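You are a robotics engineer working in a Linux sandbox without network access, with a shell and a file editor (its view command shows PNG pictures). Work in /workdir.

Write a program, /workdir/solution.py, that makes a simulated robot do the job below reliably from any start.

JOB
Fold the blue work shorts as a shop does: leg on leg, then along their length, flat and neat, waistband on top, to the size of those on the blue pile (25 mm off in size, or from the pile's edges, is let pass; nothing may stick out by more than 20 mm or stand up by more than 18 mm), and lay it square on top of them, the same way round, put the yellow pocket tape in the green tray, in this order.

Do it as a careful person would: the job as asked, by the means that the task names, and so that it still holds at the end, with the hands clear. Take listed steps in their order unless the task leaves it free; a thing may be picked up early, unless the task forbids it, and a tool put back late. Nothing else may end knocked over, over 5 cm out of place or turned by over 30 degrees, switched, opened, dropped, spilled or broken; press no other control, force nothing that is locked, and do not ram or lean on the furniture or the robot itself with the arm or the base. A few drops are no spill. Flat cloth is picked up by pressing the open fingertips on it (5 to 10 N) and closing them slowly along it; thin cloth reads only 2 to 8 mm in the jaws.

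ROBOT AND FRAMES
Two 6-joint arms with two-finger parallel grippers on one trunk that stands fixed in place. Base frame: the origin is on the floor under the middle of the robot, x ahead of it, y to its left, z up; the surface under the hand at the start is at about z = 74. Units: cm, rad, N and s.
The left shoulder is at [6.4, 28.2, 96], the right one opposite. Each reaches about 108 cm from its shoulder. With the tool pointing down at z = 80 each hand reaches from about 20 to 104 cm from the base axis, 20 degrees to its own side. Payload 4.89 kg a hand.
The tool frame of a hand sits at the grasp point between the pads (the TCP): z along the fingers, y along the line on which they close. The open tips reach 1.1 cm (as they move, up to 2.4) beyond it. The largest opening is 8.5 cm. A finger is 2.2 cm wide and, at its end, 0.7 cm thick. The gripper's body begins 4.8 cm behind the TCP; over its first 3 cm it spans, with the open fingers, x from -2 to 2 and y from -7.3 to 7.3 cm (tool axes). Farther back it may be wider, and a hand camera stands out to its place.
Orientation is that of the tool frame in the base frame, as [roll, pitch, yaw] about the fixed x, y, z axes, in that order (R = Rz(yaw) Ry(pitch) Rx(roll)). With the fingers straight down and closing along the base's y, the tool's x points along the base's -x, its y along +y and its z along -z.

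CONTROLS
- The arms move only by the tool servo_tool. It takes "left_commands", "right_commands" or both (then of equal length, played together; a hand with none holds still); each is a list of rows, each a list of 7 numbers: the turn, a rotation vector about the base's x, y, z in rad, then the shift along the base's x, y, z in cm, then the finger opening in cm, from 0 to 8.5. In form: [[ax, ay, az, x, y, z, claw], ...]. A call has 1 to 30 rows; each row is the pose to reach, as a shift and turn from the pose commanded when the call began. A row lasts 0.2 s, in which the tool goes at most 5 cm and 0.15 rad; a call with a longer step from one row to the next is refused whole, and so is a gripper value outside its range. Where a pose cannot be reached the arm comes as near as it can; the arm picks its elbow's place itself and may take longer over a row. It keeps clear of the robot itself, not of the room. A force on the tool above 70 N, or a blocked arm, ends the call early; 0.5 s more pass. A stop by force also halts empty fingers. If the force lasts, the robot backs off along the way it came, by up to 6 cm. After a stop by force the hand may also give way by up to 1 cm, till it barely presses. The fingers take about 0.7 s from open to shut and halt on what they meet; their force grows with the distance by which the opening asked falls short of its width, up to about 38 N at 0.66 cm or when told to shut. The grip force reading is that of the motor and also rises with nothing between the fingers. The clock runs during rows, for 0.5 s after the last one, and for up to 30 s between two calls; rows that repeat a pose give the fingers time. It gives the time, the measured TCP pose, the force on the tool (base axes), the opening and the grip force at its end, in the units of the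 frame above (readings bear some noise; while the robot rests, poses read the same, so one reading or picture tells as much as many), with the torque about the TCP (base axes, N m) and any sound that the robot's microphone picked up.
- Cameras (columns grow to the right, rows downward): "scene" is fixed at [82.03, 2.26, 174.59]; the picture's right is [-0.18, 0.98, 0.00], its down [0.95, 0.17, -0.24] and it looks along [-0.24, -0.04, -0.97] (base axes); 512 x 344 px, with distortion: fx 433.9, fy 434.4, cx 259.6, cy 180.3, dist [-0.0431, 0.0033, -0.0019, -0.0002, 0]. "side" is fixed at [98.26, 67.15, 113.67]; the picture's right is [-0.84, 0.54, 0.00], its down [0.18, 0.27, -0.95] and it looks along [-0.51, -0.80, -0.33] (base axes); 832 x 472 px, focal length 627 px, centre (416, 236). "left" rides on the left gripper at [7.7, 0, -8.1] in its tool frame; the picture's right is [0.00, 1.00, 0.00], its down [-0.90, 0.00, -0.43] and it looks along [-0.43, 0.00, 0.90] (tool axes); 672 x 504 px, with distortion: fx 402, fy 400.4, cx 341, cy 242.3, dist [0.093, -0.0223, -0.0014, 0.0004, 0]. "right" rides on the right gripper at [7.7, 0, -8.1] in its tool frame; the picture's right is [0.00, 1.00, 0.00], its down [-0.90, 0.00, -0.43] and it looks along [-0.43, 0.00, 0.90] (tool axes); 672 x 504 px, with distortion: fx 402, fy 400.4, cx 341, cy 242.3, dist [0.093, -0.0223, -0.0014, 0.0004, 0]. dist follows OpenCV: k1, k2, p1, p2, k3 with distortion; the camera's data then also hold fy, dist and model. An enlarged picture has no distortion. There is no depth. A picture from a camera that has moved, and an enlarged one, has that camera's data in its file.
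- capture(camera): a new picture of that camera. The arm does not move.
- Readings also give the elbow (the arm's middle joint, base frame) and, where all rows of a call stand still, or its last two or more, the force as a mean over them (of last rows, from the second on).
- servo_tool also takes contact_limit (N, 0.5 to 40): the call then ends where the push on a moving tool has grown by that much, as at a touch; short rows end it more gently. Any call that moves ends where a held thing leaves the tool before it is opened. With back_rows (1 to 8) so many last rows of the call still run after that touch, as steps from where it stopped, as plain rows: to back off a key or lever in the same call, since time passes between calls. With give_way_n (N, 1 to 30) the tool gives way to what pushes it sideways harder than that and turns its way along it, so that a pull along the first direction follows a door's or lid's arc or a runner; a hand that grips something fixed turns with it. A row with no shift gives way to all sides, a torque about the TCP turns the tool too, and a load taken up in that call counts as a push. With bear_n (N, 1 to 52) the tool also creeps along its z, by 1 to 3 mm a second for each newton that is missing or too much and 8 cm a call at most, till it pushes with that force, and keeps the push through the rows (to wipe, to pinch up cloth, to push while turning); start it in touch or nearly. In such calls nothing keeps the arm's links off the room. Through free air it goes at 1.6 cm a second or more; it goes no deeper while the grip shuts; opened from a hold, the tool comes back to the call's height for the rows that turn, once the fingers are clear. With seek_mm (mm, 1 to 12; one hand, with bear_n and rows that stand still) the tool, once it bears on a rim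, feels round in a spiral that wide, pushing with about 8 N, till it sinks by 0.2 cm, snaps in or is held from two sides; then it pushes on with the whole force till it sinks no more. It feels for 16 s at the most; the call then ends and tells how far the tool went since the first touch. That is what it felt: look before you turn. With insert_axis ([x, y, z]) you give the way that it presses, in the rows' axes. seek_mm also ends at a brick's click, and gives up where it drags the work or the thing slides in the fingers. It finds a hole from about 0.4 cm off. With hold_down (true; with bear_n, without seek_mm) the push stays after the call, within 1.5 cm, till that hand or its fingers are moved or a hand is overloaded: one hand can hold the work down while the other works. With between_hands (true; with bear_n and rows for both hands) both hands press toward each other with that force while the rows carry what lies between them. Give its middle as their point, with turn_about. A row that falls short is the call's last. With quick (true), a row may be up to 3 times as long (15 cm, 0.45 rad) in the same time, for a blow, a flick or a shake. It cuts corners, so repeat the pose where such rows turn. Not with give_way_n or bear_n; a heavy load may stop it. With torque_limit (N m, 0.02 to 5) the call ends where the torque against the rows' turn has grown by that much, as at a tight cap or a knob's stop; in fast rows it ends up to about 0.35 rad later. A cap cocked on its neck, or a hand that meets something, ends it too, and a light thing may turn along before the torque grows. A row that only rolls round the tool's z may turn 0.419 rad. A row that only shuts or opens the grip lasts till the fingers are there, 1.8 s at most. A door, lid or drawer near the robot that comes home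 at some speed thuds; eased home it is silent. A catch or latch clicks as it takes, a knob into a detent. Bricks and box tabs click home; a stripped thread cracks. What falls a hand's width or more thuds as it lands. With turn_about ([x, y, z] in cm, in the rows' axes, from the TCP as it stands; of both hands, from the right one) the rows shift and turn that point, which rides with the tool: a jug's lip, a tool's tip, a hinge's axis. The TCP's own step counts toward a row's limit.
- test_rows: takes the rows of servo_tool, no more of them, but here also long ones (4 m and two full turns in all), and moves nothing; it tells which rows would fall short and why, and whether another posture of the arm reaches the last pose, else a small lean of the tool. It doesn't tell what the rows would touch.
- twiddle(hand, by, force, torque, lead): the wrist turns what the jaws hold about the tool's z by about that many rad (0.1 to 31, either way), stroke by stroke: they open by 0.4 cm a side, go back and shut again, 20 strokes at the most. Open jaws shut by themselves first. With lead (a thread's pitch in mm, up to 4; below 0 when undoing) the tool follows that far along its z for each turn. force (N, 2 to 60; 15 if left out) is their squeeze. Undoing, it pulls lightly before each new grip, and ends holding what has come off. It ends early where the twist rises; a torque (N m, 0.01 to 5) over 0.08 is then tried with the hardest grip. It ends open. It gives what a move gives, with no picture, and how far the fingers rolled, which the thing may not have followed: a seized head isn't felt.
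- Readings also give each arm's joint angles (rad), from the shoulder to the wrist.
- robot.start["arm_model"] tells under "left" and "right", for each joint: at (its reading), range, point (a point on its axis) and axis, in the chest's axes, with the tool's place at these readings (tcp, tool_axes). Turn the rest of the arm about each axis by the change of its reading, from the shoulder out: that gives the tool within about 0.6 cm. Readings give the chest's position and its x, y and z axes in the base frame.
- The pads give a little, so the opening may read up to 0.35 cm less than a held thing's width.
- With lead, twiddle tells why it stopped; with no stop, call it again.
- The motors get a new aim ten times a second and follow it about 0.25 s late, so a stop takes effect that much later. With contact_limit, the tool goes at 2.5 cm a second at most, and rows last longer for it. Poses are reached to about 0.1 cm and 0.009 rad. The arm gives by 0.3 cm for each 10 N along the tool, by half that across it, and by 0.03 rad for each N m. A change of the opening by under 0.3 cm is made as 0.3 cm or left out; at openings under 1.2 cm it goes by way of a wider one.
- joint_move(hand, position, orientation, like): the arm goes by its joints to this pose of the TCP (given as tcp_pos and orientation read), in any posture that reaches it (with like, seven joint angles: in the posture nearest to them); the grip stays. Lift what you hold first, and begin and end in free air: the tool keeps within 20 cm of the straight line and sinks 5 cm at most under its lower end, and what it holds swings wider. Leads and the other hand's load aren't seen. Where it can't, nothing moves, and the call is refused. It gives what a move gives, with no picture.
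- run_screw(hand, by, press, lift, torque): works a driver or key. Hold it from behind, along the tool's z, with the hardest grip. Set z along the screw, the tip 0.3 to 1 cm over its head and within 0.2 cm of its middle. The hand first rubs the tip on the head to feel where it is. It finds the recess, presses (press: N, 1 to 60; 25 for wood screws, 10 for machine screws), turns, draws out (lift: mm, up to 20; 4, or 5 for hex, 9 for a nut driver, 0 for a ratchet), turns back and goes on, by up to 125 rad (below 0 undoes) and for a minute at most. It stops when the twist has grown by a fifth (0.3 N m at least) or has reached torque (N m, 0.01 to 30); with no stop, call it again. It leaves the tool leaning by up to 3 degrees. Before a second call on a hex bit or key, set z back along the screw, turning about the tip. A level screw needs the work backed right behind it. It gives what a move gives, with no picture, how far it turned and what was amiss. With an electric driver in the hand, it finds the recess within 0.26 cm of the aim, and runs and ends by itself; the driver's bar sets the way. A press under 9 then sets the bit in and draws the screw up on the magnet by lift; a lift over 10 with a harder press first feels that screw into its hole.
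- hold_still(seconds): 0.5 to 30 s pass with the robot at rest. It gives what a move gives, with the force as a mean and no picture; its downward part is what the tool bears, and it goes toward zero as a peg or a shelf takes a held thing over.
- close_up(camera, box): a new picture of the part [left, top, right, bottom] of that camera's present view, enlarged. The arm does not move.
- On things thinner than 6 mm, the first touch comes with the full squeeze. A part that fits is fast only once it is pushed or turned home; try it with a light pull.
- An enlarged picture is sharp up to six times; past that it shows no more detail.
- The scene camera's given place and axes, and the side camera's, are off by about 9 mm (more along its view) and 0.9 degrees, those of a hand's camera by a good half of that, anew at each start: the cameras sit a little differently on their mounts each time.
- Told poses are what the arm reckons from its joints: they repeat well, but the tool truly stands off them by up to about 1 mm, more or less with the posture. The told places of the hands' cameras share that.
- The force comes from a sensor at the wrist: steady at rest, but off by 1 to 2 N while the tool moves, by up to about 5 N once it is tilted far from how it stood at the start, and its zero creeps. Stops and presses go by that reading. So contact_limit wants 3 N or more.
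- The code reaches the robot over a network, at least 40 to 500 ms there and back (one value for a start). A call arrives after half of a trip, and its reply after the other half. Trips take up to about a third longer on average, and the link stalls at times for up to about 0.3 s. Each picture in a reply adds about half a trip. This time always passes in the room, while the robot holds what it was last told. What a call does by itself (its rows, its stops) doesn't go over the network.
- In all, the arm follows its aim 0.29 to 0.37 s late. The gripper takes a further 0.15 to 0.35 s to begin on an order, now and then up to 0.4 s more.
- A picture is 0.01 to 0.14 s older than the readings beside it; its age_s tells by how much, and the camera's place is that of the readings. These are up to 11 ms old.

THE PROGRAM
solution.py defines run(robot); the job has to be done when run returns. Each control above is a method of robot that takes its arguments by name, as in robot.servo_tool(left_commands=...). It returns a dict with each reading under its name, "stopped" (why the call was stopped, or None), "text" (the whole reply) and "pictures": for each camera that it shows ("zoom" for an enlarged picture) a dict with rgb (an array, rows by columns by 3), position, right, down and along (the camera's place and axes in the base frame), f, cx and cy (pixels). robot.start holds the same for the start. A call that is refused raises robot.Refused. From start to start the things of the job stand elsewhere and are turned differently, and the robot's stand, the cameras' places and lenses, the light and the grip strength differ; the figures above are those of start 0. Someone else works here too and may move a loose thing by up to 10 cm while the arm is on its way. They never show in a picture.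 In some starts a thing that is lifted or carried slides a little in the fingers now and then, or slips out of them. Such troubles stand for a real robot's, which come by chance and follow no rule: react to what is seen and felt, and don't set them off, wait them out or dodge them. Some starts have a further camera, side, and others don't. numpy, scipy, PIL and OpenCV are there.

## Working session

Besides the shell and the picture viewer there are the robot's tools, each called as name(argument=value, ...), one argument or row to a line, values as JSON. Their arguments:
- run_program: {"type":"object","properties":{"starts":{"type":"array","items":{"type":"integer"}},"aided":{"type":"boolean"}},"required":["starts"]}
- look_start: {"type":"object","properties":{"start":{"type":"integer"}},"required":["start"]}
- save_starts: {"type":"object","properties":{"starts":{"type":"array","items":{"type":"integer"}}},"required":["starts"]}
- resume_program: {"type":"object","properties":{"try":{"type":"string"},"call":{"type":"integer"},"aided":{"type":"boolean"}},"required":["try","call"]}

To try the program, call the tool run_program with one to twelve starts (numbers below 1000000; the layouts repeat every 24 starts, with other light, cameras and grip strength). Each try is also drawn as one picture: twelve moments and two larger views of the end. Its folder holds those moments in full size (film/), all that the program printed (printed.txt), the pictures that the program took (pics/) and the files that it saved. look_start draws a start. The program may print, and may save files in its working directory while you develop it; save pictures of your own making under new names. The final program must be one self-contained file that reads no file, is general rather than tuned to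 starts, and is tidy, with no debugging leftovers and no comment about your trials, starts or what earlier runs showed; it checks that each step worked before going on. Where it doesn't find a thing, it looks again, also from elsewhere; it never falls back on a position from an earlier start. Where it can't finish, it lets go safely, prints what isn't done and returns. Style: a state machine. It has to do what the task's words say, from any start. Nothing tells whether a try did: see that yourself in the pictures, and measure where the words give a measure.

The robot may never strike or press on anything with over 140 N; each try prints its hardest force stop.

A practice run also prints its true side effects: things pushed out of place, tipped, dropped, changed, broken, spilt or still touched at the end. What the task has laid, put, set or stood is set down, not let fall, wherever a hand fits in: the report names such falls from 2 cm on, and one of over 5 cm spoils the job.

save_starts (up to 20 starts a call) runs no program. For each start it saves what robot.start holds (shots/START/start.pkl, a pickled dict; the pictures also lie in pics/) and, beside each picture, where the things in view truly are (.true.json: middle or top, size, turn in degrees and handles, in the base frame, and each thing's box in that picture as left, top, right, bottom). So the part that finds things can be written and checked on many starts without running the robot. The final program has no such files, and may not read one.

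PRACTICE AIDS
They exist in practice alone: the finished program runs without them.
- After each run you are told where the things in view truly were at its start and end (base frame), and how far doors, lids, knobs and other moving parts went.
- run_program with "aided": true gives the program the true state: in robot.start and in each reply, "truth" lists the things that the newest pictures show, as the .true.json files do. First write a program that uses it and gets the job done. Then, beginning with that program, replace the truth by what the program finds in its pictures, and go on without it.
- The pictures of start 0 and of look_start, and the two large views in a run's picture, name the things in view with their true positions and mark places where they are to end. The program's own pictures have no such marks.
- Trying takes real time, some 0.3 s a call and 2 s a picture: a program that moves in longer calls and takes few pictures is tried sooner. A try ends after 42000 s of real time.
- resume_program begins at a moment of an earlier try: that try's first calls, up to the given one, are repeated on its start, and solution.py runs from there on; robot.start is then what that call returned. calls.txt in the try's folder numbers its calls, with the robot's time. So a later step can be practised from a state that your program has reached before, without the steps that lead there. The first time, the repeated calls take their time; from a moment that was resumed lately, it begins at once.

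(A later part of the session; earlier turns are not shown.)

```bash
cd /workdir; sed -n 355,413p dev/core.py; cat dev/e14.py; cat dev/dbg.py; cat dev/off.py; cat dev/s1.py; cat dev/mk.sh; cat /tmp/ed.py
```

```text
    def fill(cls, polygon):
        return cv2.fillPoly(np.zeros(cls.SHAPE, np.uint8), [cls.cells(polygon)], 1).astype(bool)

    @classmethod
    def read(cls, image, xy):
        c = cls.cells(xy)
        return image[np.clip(c[..., 1], 0, cls.SHAPE[0] - 1), np.clip(c[..., 0], 0, cls.SHAPE[1] - 1)]

    @classmethod
    def sample(cls, image, xy):
        cells = (np.reshape(xy, (-1, 2)) - cls.ORIGIN) / cls.CELL
        return map_coordinates(image, cells.T[::-1], order=1, mode="nearest").reshape(np.shape(xy)[:-1])

    @classmethod
    def morph(cls, mask, operation, radius):
        size = 2 * int(round(radius / cls.CELL)) + 1
        disc = cv2.getStructuringElement(cv2.MORPH_ELLIPSE, (size, size))
        return cv2.morphologyEx(mask.astype(np.uint8), operation, disc).astype(bool)

    @classmethod
    def depth(cls, mask):
        """How far each cell lies inside the mask."""
        return cls.CELL * cv2.distanceTransform(mask.astype(np.uint8), cv2.DIST_L2, 5)

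    @classmethod
    def outside(cls, mask):
        """A function that gives how far points lie outside the mask; inside, it is below zero."""
        field = cls.depth(~mask) - cls.depth(mask)
        return lambda xy: cls.sample(field, xy)

    @classmethod
    def area(cls, mask):
        return float(mask.sum()) * cls.CELL ** 2

    @classmethod
    def blobs(cls, mask, least):
        """Connected parts of at least that area, the largest first, with their holes filled."""
        found, _ = cv2.findContours(mask.astype(np.uint8), cv2.RETR_EXTERNAL, cv2.CHAIN_APPROX_SIMPLE)
        found = sorted((c for c in found if cv2.contourArea(c) * cls.CELL ** 2 >= least), key=cv2.contourArea, reverse=True)
        return [cv2.fillPoly(np.zeros(cls.SHAPE, np.uint8), [c], 1).astype(bool) for c in found]

    @classmethod
    def outline(cls, mask):
        found, _ = cv2.findContours(mask.astype(np.uint8), cv2.RETR_EXTERNAL, cv2.CHAIN_APPROX_NONE)
        return cls.ORIGIN + cls.CELL * max(found, key=cv2.contourArea)[:, 0]


class TopView:
    """A picture laid onto a level plane, with its colours taken relative to the table's."""

    def __init__(self, pic, z=TABLE_Z, table=None):
        pixels, depth = project(pic, np.dstack([Grid.XY, np.full(Grid.SHAPE, z)]))
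        rgb = cv2.remap(pic["rgb"], pixels, None, cv2.INTER_LINEAR)
        free = np.uint8(~pic["hidden"])
        free[:2] = free[-2:] = free[:, :2] = free[:, -2:] = 0
        self.seen = cv2.remap(free, pixels, None, cv2.INTER_NEAREST).astype(bool) & (depth > 1.0)
        colour = np.log(cv2.GaussianBlur(rgb.astype(np.float32), (0, 0), 0.8) + 3.0)
        where = self.seen if table is None else self.seen & table
        samples = colour[where][::7] if where.sum() > 700 else colour.reshape(-1, 3)[::7]
class Dev(Logged):
    CAP = 230.0
    MOST_STACKINGS = 1
    SLOPES = {3: 55.0, 16: 55.0}
    def __init__(s, robot):
        super().__init__(robot); s.UPENDED = s.SLOPES.get(s.layout, s.UPENDED); old = s.hands.check_holds; s.n = 0
        def check(hands=HANDS):
            if s.spy.tag == 'LAY_DOUBLED' and s.hands.tips()['left'][2] > 90: s.snap('side', 'scene', 'left', 'right')
            old(hands)
        s.hands.check_holds = check
    def low(s, eye, target):
        old = s.spy.tag; s.spy.tag = 'low'
        try:
            goal = gaze(eye, target)
            hand = first(h for h in HANDS if s.body.arm[h].reaches(goal.pos, goal.rot))
            if hand: s.hands.look({hand: goal})
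        except Trouble as e: log('no low view', e)
        s.snap('side'); s.spy.tag = old
    def step(s, state):
        if state in (State.FOLD, State.FLING, State.STACK, State.LAY_DOUBLED, State.CHECK_LEGS, State.LEG_ON_LEG): s.CAP += 14
        nxt = super().step(state)
        if state is State.INSPECT and nxt is State.REGRIP and s.visits[State.SPREAD] >= 3 and s.by_hems and s.shorts.widths(s.seam[0]).min() > -6 and abs(dist(s.seam[0].origin, s.seam[1]) - 28.4) < 2.5: nxt = State.LEG_ON_LEG; log('forced')
        if state in (State.FLING, State.STACK): log('on pile', s.own(s.scene.pile)); print(state.name, s.swings, nxt.name, s.own(s.scene.pile)[:120])
        if state is State.CHECK_LEGS: print('doubled', nxt.name, s.own(s.doubled)[:120])
        if state is State.CHECK_STACK:
            log('truth', s.spy.truth); P = s.scene.pile
            s.low(at(P.place((-2.0, -36.0)), TABLE_Z + 16.0), at(P.place((12.0, 10.0)), PILE_TOP))
        return nxt
def run(robot): Dev(robot).run()


import time, pickle, traceback
np.set_printoptions(precision=1, suppress=True, linewidth=220, legacy='1.25')
T0 = time.time()
LOG = open('log.txt', 'w')
def log(*a): print(*a, file=LOG, flush=True)
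def r1(v): return np.round(np.array(v, float), 1).tolist()
HEAPS = {0: (87.1, 3.3), 1: (76.9, -0.4), 2: (91.5, 17.5), 3: (76.5, -0.6), 4: (77.9, 15.9), 5: (88.6, 5.3), 6: (46.7, 5.7), 7: (84.2, 0.5), 8: (84.7, -3.9), 9: (77.6, -0.5), 10: (81.2, -0.4), 11: (58.1, 1.4), 12: (78.3, 5.8), 13: (81.3, 4.2), 14: (90.3, 14.0), 15: (74.2, 2.3), 16: (74.3, 0.9), 17: (79.1, 6.2), 18: (75.4, 16.9), 19: (75.6, 7.8), 20: (86.5, 16.5), 21: (60.2, 0.4), 22: (84.6, 5.6), 23: (89.9, -2.8)}
class Spy:
    """dev only: logs every call"""
    def __init__(s, robot):
        s.r = robot; s.start = {'arm_model': {h: {'point': [[6.0, 42.0 * SIDE[h], 0.0]]} for h in HANDS}, 'chest position': [0, 0, 96.0], **robot.start}; s.Refused = robot.Refused; s.n = 0; s.last = robot.start; s.truth = robot.start.get('truth'); s.tag = ''; s.known = None; s.body = None
    def shorts(s):
        for t in s.truth or []:
            if 'own_corners' in t: s.known = t
        return s.known
    def __getattr__(s, name):
        def call(**kw):
            r = getattr(s.r, name)(**kw); s.n += 1
            s.truth = r.get('truth', s.truth)
            if name == 'capture':
                p = dict(r['pictures'][kw['camera']]); l = s.last
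                p['state'] = {k: v for k, v in l.items() if k.startswith(('left_', 'right_'))}; p['truth'] = s.truth; p['camera'] = kw['camera']; p['tag'] = s.tag
                p['mounting'] = s.body.mounting.get(kw['camera'], np.zeros(6))
                p['rgb'] = cv2.imencode('.png', p['rgb'], [cv2.IMWRITE_PNG_COMPRESSION, 1])[1]
                pickle.dump(p, open('cap%03d.pkl' % s.n, 'wb'))
                log('  #%d capture %s %s' % (s.n, kw['camera'], s.tag))
            elif 'left_tcp_pos' in r:
                s.last = r
                n = len(kw.get('left_commands', kw.get('right_commands', [])))
                log('  #%d rows %d wall %.0f t %.1f' % (s.n, n, time.time() - T0, r['time']), (r['stopped'] or '')[:110],
                    *['%s %s F%s o%.2f' % (h[0].upper(), np.array(r[h + '_tcp_pos']), np.array(r[h + '_wrist_force']), r[h + '_opening']) for h in HANDS if h + '_commands' in kw])
                for line in r['text'].split('\n'):
                    if any(w in line for w in ('out of reach', 'short by', 'sound', 'heard', 'slip', 'left the')): log('     !', line[:220])
                t = s.shorts()
                if t: log('       own', t['own_corners'], 'neck', t['neck'], 'top', t['top_z'], 'open', t['lies_open'])
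            return r
        return call
def gaze(eye, target):
    sight = unit(target - eye); y = unit(np.cross(UP, sight)); z = turn(y, 15.5) @ sight
    rot = np.column_stack([np.cross(y, z), y, z]); return Pose(eye - rot @ Body.CAMERA, rot, WIDE)
class Logged(Job):
    CAP = 270.0
    def __init__(s, robot):
        s.spy = Spy(robot); super().__init__(s.spy); s.spy.body = s.body; t = s.spy.shorts()
        s.layout = robot.layout if type(robot).__name__ == 'Mock' else t and min(HEAPS, key=lambda n: dist(HEAPS[n], t['centre'][:2]))
        s.trail = []
    def tag(s, t): s.spy.tag = t; log('==', t)
    def snap(s, *cams):
        for c in cams:
            try: s.body.capture(c)
            except s.spy.Refused: pass
    def own(s, frame):
        t = s.spy.shorts()
        if not t: return ''
        f = lambda q: r1([*frame.local(q[:2]), q[2]])
        return 'C %s W %s %s H %s %s top %s box %s' % (f(t['neck']), *[f(t['own_corners'][k]) for k in (2, 3, 0, 1)], t['top_z'], [f(q)[:2] for q in t.get('corners', [])])
    def step(s, state):
        s.tag(state.name); s.trail.append(state.name)
        if s.spy.last['time'] > s.CAP and state not in (State.CHECK_STACK, State.STOW_TAPE, State.CHECK_TAPE): print('time cap'); return State.GIVE_UP
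        try: nxt = super().step(state)
        except (Trouble, s.spy.Refused) as e: log('TROUBLE', repr(e)[:300]); s.tag('trouble'); s.snap('scene', 'side'); raise
        sc = s.scene
        if state is State.CALIBRATE:
            log('mount', {h: np.round(m, 2).tolist() for h, m in s.body.mounting.items()}, 'pile', sc.pile.origin, sc.pile.yaw, 'tray', sc.tray.origin, sc.tray.yaw, 'tape', sc.tape.origin, 'table', sc.table.middle, sc.table.yaw, sc.table.half)
            log([t for t in s.spy.truth or [] if 'own_corners' not in t])
        if state is State.INSPECT and s.shorts: log('area', s.shorts.area, 'seam', s.seam and (s.seam[0].origin, s.seam[0].yaw, s.seam[1], dist(s.seam[0].origin, s.seam[1]), r1(s.shorts.widths(s.seam[0]))), 'lay', s.lay and (s.lay.frame.origin, s.lay.frame.yaw, s.lay.ends, s.shorts.notch(*s.lay.ends)))
        if state in (State.LAY_DOUBLED, State.CHECK_LEGS) and s.doubled: log('doubled', s.doubled.origin, s.doubled.yaw, s.own(s.doubled), 'twist', s.hands.twist)
        if state is State.CHECK_LEGS and s.shorts:
            shape = s.doubled.place(HALF_SHORTS); log('covers', s.shorts.covers(shape, sc.table, 2.5), 'beyond', s.shorts.beyond(shape), 'pile', sc.pile.origin, sc.pile.yaw); s.snap('side')
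        return nxt
    def run(s):
        try: super().run()
        except Exception: log(traceback.format_exc()); print(traceback.format_exc()[-700:]); s.snap('scene', 'side', 'left', 'right')
        print(' '.join(s.trail), 't %.0f' % s.spy.last['time'])
def restore(s, mount, pile, tray, tape, table):
    s.body.mounting.update({h: np.array(m) for h, m in mount.items()}); sc = s.scene
    sc.pile, sc.tray, sc.tape = Frame(*pile), Frame(*tray), Frame(tape, 0.0)
    t = sc.table = Table.__new__(Table); t.middle, t.yaw, t.half = np.array(table[0]), table[1], np.array(table[2])
    t.inward = direction(t.yaw); t.across = left_of(t.inward); t.mask = t.clearance(Grid.XY) > 0.0
    for h in HANDS:
        if s.body.opening(h) > 1.6: s.body.aim[h] = s.body.aim[h]._replace(grip=min(s.body.opening(h), WIDE))
R36 = ({'left': [0.17, -0.08, -0.0, 0.07, 0.23, -0.05], 'right': [-0.17, 0.27, 0.29, 0.32, 0.29, 0.09]}, ([73.3, -18.2], -17.3), ([55.4, -35.9], 90.0), [52.9, -21.4], ([78.4, -6.4], 0.0, [30.8, 54.8]))
import sys,pickle,glob,re; sys.path.insert(0,'/workdir/dev')
from core import *
from mont import mont
np.set_printoptions(precision=1,suppress=True,linewidth=220)
S0=pickle.load(open('/workdir/shots/3/start.pkl','rb'))
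ARM={h:Arm(S0,h) for h in HANDS}
def cap(f):
    p=pickle.load(open(f,'rb')); p['rgb']=cv2.imdecode(p['rgb'],1); s=p['state']
    if 'mounting' in p: p=remounted(p,p['mounting'])
    p['hidden']=robot_mask(p,p['camera'],{h:(ARM[h],np.array(s[h+'_tcp_pos']),Rotation.from_euler('xyz',s[h+'_orientation']).as_matrix(),s[h+'_opening']) for h in HANDS})
    return p
def caps(run): return sorted(glob.glob(f'/workdir/runs/{run}/**/cap*.pkl',recursive=True))
def show(img):
    "grid image -> robot's view (x up, y left), BGR"
    if img.ndim==2: img=np.dstack([img.astype(np.uint8)*255]*3)
    return np.ascontiguousarray(img.transpose(1,0,2)[::-1,::-1,::-1])
def poly(img,pts,col,closed=True,w=1): cv2.polylines(img,[Grid.cells(pts).reshape(-1,1,2)],closed,col,w)
def dot(img,p,col,r=4): cv2.circle(img,tuple(int(v) for v in Grid.cells(np.asarray(p)[:2])),r,col,-1)
def ortho_of(ps,z=74.7,box=(35,125,-55,65),scale=1,own=True):
    img=np.zeros(Grid.SHAPE+(3,),np.uint8)
    for p in ps:
        v=TopView(p,z); img[v.seen]=v.rgb[v.seen]
    img=(255*(img/255.)**0.7).astype(np.uint8)
    if own:
        for t in ps[-1]['truth'] or []:
            if 'own_corners' in t:
                for k,c in enumerate(t['own_corners']+[t['neck']]): dot(img,c,[(255,0,0),(255,0,0),(0,255,0),(0,255,0),(255,255,0)][k],3)
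    (c0,r0),(c1,r1)=Grid.cells((box[0],box[2])),Grid.cells((box[1],box[3]))
    return show(img[r0:r1,c0:c1])
def groups(run):
    G=[]
    for f in caps(run):
        p=cap(f); p['n']=int(f[-7:-4])
        if G and G[-1][-1]['tag']==p['tag'] and G[-1][-1]['n']==p['n']-1: G[-1].append(p)
        else: G.append([p])
    return G
def raw(p):
    im=(255*(p['rgb']/255.)**0.7).astype(np.uint8)[...,::-1]
    return np.ascontiguousarray(im[::-1,::-1] if p['camera'] in HANDS and np.array(p['down'])[2]>0.3 else im)
def zoom(p,c,half=22,z=75.0,px=18,gain=2.0,ticks=True):
    "top view around c, x up / y left, ticks each 10 cm"
    hx,hy=(half,half) if np.isscalar(half) else half
    X,Y=np.meshgrid(c[0]+hx-np.arange(int(2*hx*px))/px,c[1]+hy-np.arange(int(2*hy*px))/px,indexing='ij')
    ps=p if isinstance(p,list) else [p]; out=np.zeros(X.shape+(3,),np.uint8)
    for q in ps:
        pix,d=project(q,np.dstack([X,Y,np.full(X.shape,z)]))
        ok=cv2.remap(np.uint8(~q['hidden']),pix,None,cv2.INTER_NEAREST).astype(bool)&(d>1)
        if len(ps)==1: ok[:]=True
        out[ok]=cv2.remap(q['rgb'],pix,None,cv2.INTER_CUBIC)[ok]
    im=np.ascontiguousarray((255*(1-np.exp(-gain*out/255.)) /(1-np.exp(-gain))).astype(np.uint8)[...,::-1])
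    if ticks:
        for x in range(0,140,10):
            for y in range(-80,80,10):
                u,v=int((c[1]+hy-y)*px),int((c[0]+hx-x)*px); cv2.drawMarker(im,(u,v),(0,0,255),0,5)
                if 0<v<im.shape[0] and 0<=u<10*px: cv2.putText(im,str(x),(2,v),0,0.4,(0,0,255),1)
                if 0<u<im.shape[1] and 0<=v<10*px: cv2.putText(im,str(y),(u,10),0,0.4,(0,0,255),1)
    for t in ps[-1]['truth'] or []:
        if 'own_corners' in t:
            for k,q in enumerate(t['own_corners']+[t['neck']]): cv2.circle(im,(int((c[1]+hy-q[1])*px),int((c[0]+hx-q[0])*px)),4,[(0,0,255),(0,128,255),(0,255,0),(0,160,0),(0,255,255)][k],-1)
    return im
"""INSPECT views of a run, in order, with truth marks"""
from r12 import *
def insp(run,tags=('INSPECT',),px=4.6,half=(36,46)):
    ims=[]; sc=scene_of(run); c=(sc.table.middle[0]-5,sc.table.middle[1]+22) if abs(sc.table.yaw)<20 else (80,8)
    for g in groups(run):
        if g[0]['tag'] in tags:
            ps=[p for p in g if p['camera'] in HANDS]
            if not ps: continue
            if g[0]['tag']=='CHECK_LEGS': ps=ps[:1]
            im=zoom(ps,c,half,74.7,px,2.5)
            cv2.putText(im,'%s %s #%d'%(run[4:],g[0]['tag'][:5],g[0]['n']),(30,im.shape[0]-8),0,0.5,(0,255,255),1); ims.append(im)
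    return ims
if __name__=='__main__':
    ims=[]
    for r in sys.argv[1].split(','): ims+=insp(r,sys.argv[2].split(',') if len(sys.argv)>2 else ('INSPECT',))[1:]
    cv2.imwrite('/tmp/a.png',mont(ims,4,470))
cd /workdir/dev; cat core.py job.py dbg.py $1 > ../solution.py
import re
def edit(path, pairs):
    s=open(path).read()
    for old,new in pairs:
        assert s.count(old)==1,(s.count(old),old)
        s=s.replace(old,new)
    open(path,'w').write(s)
def between(path,start,end,new):
    s=open(path).read(); assert s.count(start)==1,(s.count(start),start); i=s.index(start); j=s.index(end,i+len(start)) if end else len(s)
    open(path,'w').write(s[:i]+new+s[j:])
```

```bash
cd /workdir/dev; python3 s1.py 016_start72,016_start33,016_start27,016_start45 INSPECT; ls -la /tmp/a.png
```

```text
-rw-r--r-- 1 agent agent 4454913 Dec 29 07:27 /tmp/a.png
```

View /tmp/a.png

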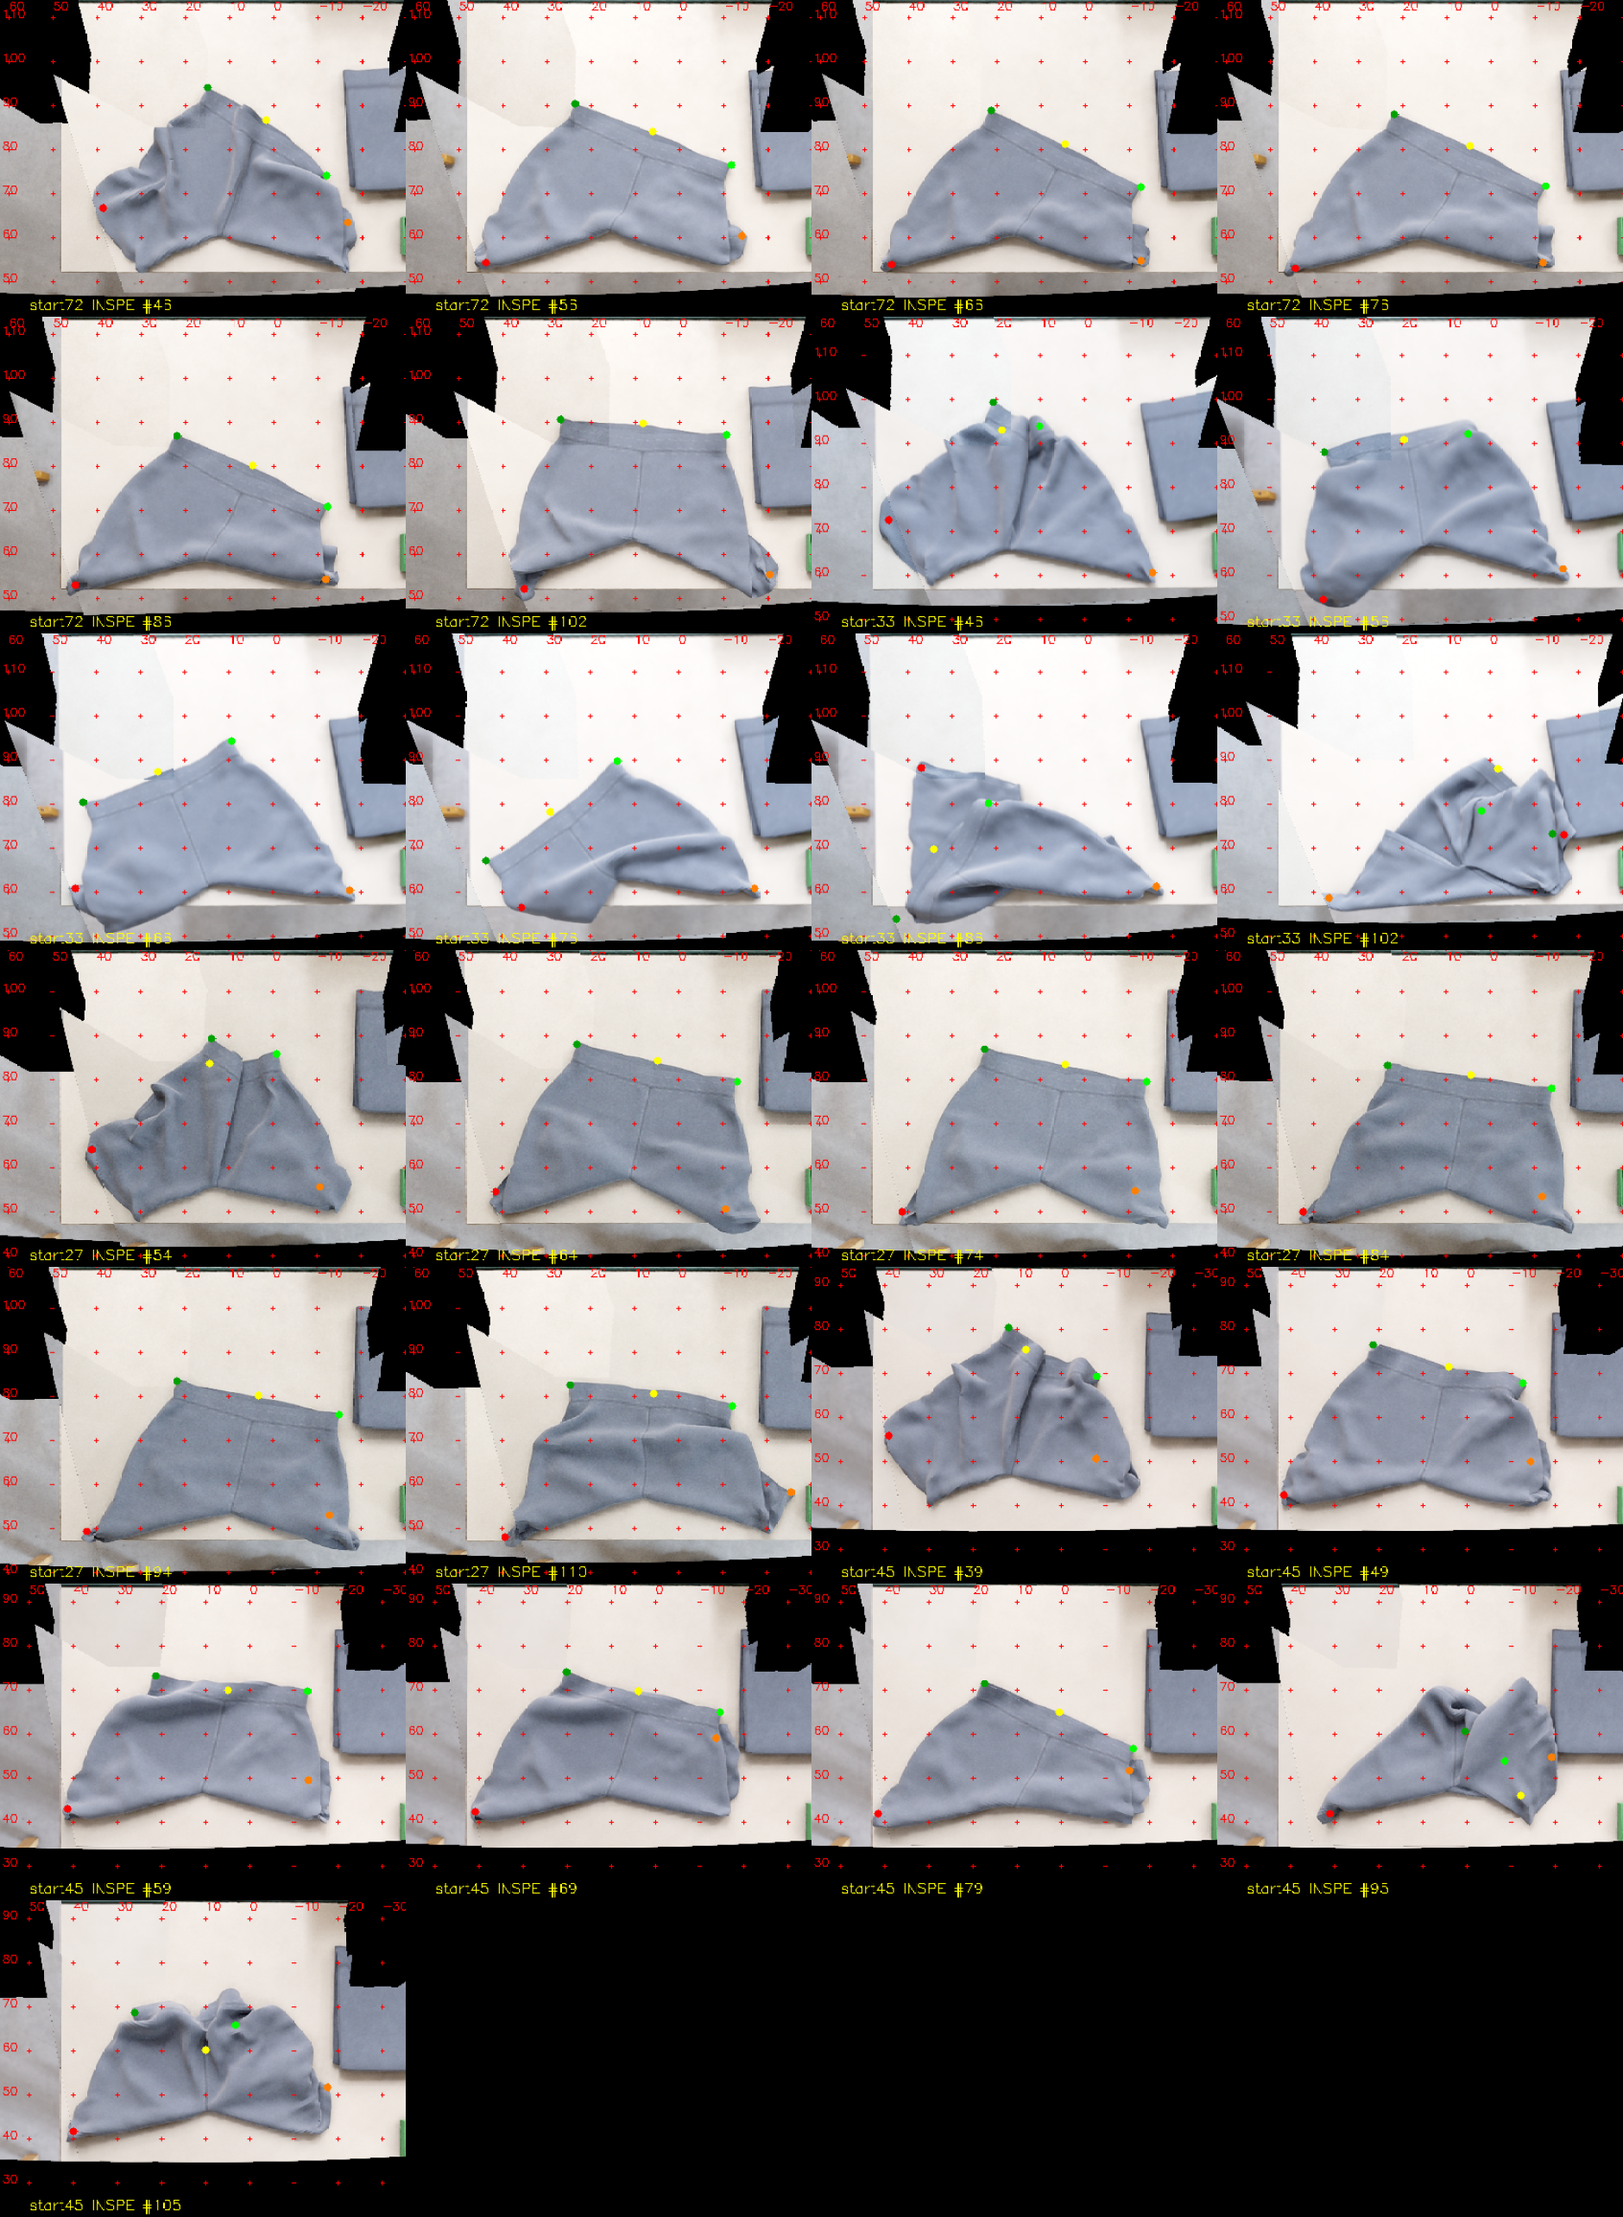

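```bash
cd /workdir/dev; grep -n -E "^==|covers|doubled|area|on pile|TROUBLE|forced" ../runs/016_start40/log.txt | cut -c1-330; python3 s1.py 016_start40,016_start79 INSPECT,CHECK_LEGS
```

```text
1:== SURVEY
14:== CALIBRATE
25:== PARK_TAPE
35:TROUBLE Trouble('the tape is not in the fingers')
36:== trouble
39:== PARK_TAPE
55:== PARK_TAPE
71:== PARK_TAPE
72:== INSPECT
77:area 533.8125 seam None lay None
78:== LIFT_HEAP
85:== TAKE_TAIL
97:== SPREAD
106:== INSPECT
111:area 1480.875 seam (array([91.1, -0.1]), -13.82680617297012, array([59.6,  7.6]), 32.400000000000006, [[-5.0, -4.8, -2.2, 1.8], [-5.0, -4.1, 1.3, 0.8]]) lay (array([55.,  2.]), 0.0, [array([55.1, 26. ]), array([ 55., -22.])], 4.717555522918701)
112:== REGRIP
119:== SPREAD
128:== INSPECT
133:area 1809.625 seam (array([95.7, 15.2]), 3.559975431952489, array([66.6, 13.4]), 29.1, [[0.5, 1.3, 1.7, 1.3], [-0.5, 0.3, 0.5, 0.9]]) lay (array([55., 12.]), 5.0, [array([52.7, 39.2]), array([ 57.5, -15.1])], 10.326177597045898)
134:== LEG_ON_LEG
141:== LAY_DOUBLED
159:doubled [101.  22.] 5.0 C [-1.8, 1.0, 74.4] W [-2.4, 17.6, 77.0] [-1.8, 18.4, 74.3] H [-48.3, 31.7, 74.2] [-47.8, 30.5, 77.0] top 78.1 box [[-47.9, 7.1], [-48.1, 31.9], [-1.6, 19.3], [-1.8, 1.0]] twist {'left': -1.3322676295501878e-15, 'right': 3.9968028886505635e-15}
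160:== CHECK_LEGS
165:doubled [99.2 20.8] 3.607507877989404 C [0.1, 0.0, 74.4] W [-0.2, 16.5, 77.0] [0.5, 17.4, 74.3] H [-45.7, 31.8, 74.2] [-45.3, 30.6, 77.0] top 78.1 box [[-45.9, 7.1], [-45.5, 32.0], [0.7, 18.3], [0.1, 0.0]] twist {'left': -1.3322676295501878e-15, 'right': 3.9968028886505635e-15}
166:covers 0.9945242984257358 beyond (2.84844970703125, array([ 62.2, -13.2])) pile [ 78.6 -23.9] -16.74730495910876
168:== LEG_ON_LEG
175:== LAY_DOUBLED
193:doubled [101.  22.] 5.0 C [-0.6, 2.2, 74.1] W [-1.0, 14.7, 76.8] [-1.2, 17.9, 74.7] H [-47.3, 31.4, 74.8] [-46.9, 28.0, 76.8] top 77.9 box [[-47.3, 5.8], [-47.3, 31.4], [-1.1, 18.3], [-0.5, 0.9]] twist {'left': -5.773159728050814e-15, 'right': -3.9968028886505635e-15}
194:== CHECK_LEGS
199:doubled [101.1  20.8] -1.4197732767784834 C [-0.4, 1.0, 74.1] W [0.6, 13.5, 76.8] [0.7, 16.7, 74.7] H [-43.6, 35.3, 74.8] [-43.6, 31.9, 76.8] top 77.9 box [[-46.4, 9.8], [-43.6, 35.3], [0.9, 17.1], [-0.5, -0.3]] twist {'left': -5.773159728050814e-15, 'right': -3.9968028886505635e-15}
200:covers 0.9832054107454974 beyond (6.147674560546875, array([ 58. , -13.5])) pile [ 78.7 -23.8] -17.12362367081687
202:== INSPECT
207:area 1213.5 seam None lay None
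208:== LIFT_HEAP
215:== TAKE_TAIL
227:== SPREAD
236:== INSPECT
241:area 1662.0 seam (array([95.4,  0.5]), -3.133899725358804, array([69.3,  1.9]), 26.200000000000006, [[-4.9, 0.8, 0.1, -0.5], [-0.4, 1.0, 1.4, 0.9]]) lay (array([55.,  2.]), 0.0, [array([55. , 29.3]), array([ 55. , -25.2])], 12.76152515411377)
242:== REGRIP
249:== SPREAD
258:== INSPECT
263:area 1640.9375 seam (array([93.4, 14.1]), 2.2816113005277003, array([67., 13.]), 26.400000000000006, [[-3.6, 1.1, 0.5, -0.3], [-0.5, 1.2, 0.6, 0.7]]) lay (array([55., 12.]), 5.0, [array([52.6, 39.2]), array([ 57.4, -15.1])], 10.97604751586914)
264:== LEG_ON_LEG
271:== LAY_DOUBLED
289:doubled [101.  22.] 5.0 C [-20.4, 15.4, 75.3] W [-13.6, 12.4, 74.4] [-13.4, 15.0, 75.7] H [-49.0, 27.3, 74.2] [-47.3, 25.9, 76.4] top 78.9 box [[-45.2, 2.0], [-49.0, 27.3], [-8.1, 17.0], [-2.4, 1.1]] twist {'left': -3.1086244689504383e-15, 'right': 3.9968028886505635e-15}
290:== CHECK_LEGS
295:doubled [97.9 20. ] -0.8856953871758133 C [-15.7, 15.4, 75.3] W [-9.3, 11.7, 74.4] [-8.7, 14.2, 75.7] H [-42.9, 30.2, 74.2] [-41.4, 28.6, 76.4] top 78.9 box [[-41.8, 4.6], [-42.9, 30.2], [-3.3, 15.7], [0.8, -0.7]] twist {'left': -3.1086244689504383e-15, 'right': 3.9968028886505635e-15}
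296:covers 0.9904889168369753 beyond (1.75, array([63.8, -9.2])) pile [ 78.6 -23.9] -17.03577156399183
298:== FOLD
306:== FLING
316:on pile C [15.6, 3.2, 78.9] W [24.1, 13.6, 77.3] [16.3, 17.5, 77.5] H [12.7, 29.1, 77.4] [8.1, 27.6, 77.3] top 83.5 box [[6.0, 29.1], [21.2, 23.0], [21.3, -1.6], [5.8, 1.8]]
317:== STACK
322:on pile C [15.6, 3.3, 78.6] W [23.7, 13.7, 77.3] [15.8, 17.7, 77.5] H [11.7, 29.7, 77.6] [6.1, 28.2, 77.3] top 83.0 box [[0.3, 28.3], [25.8, 16.8], [20.4, -1.0], [0.2, 1.6]]
323:== CHECK_STACK
334:== STOW_TAPE
353:== CHECK_TAPE
```

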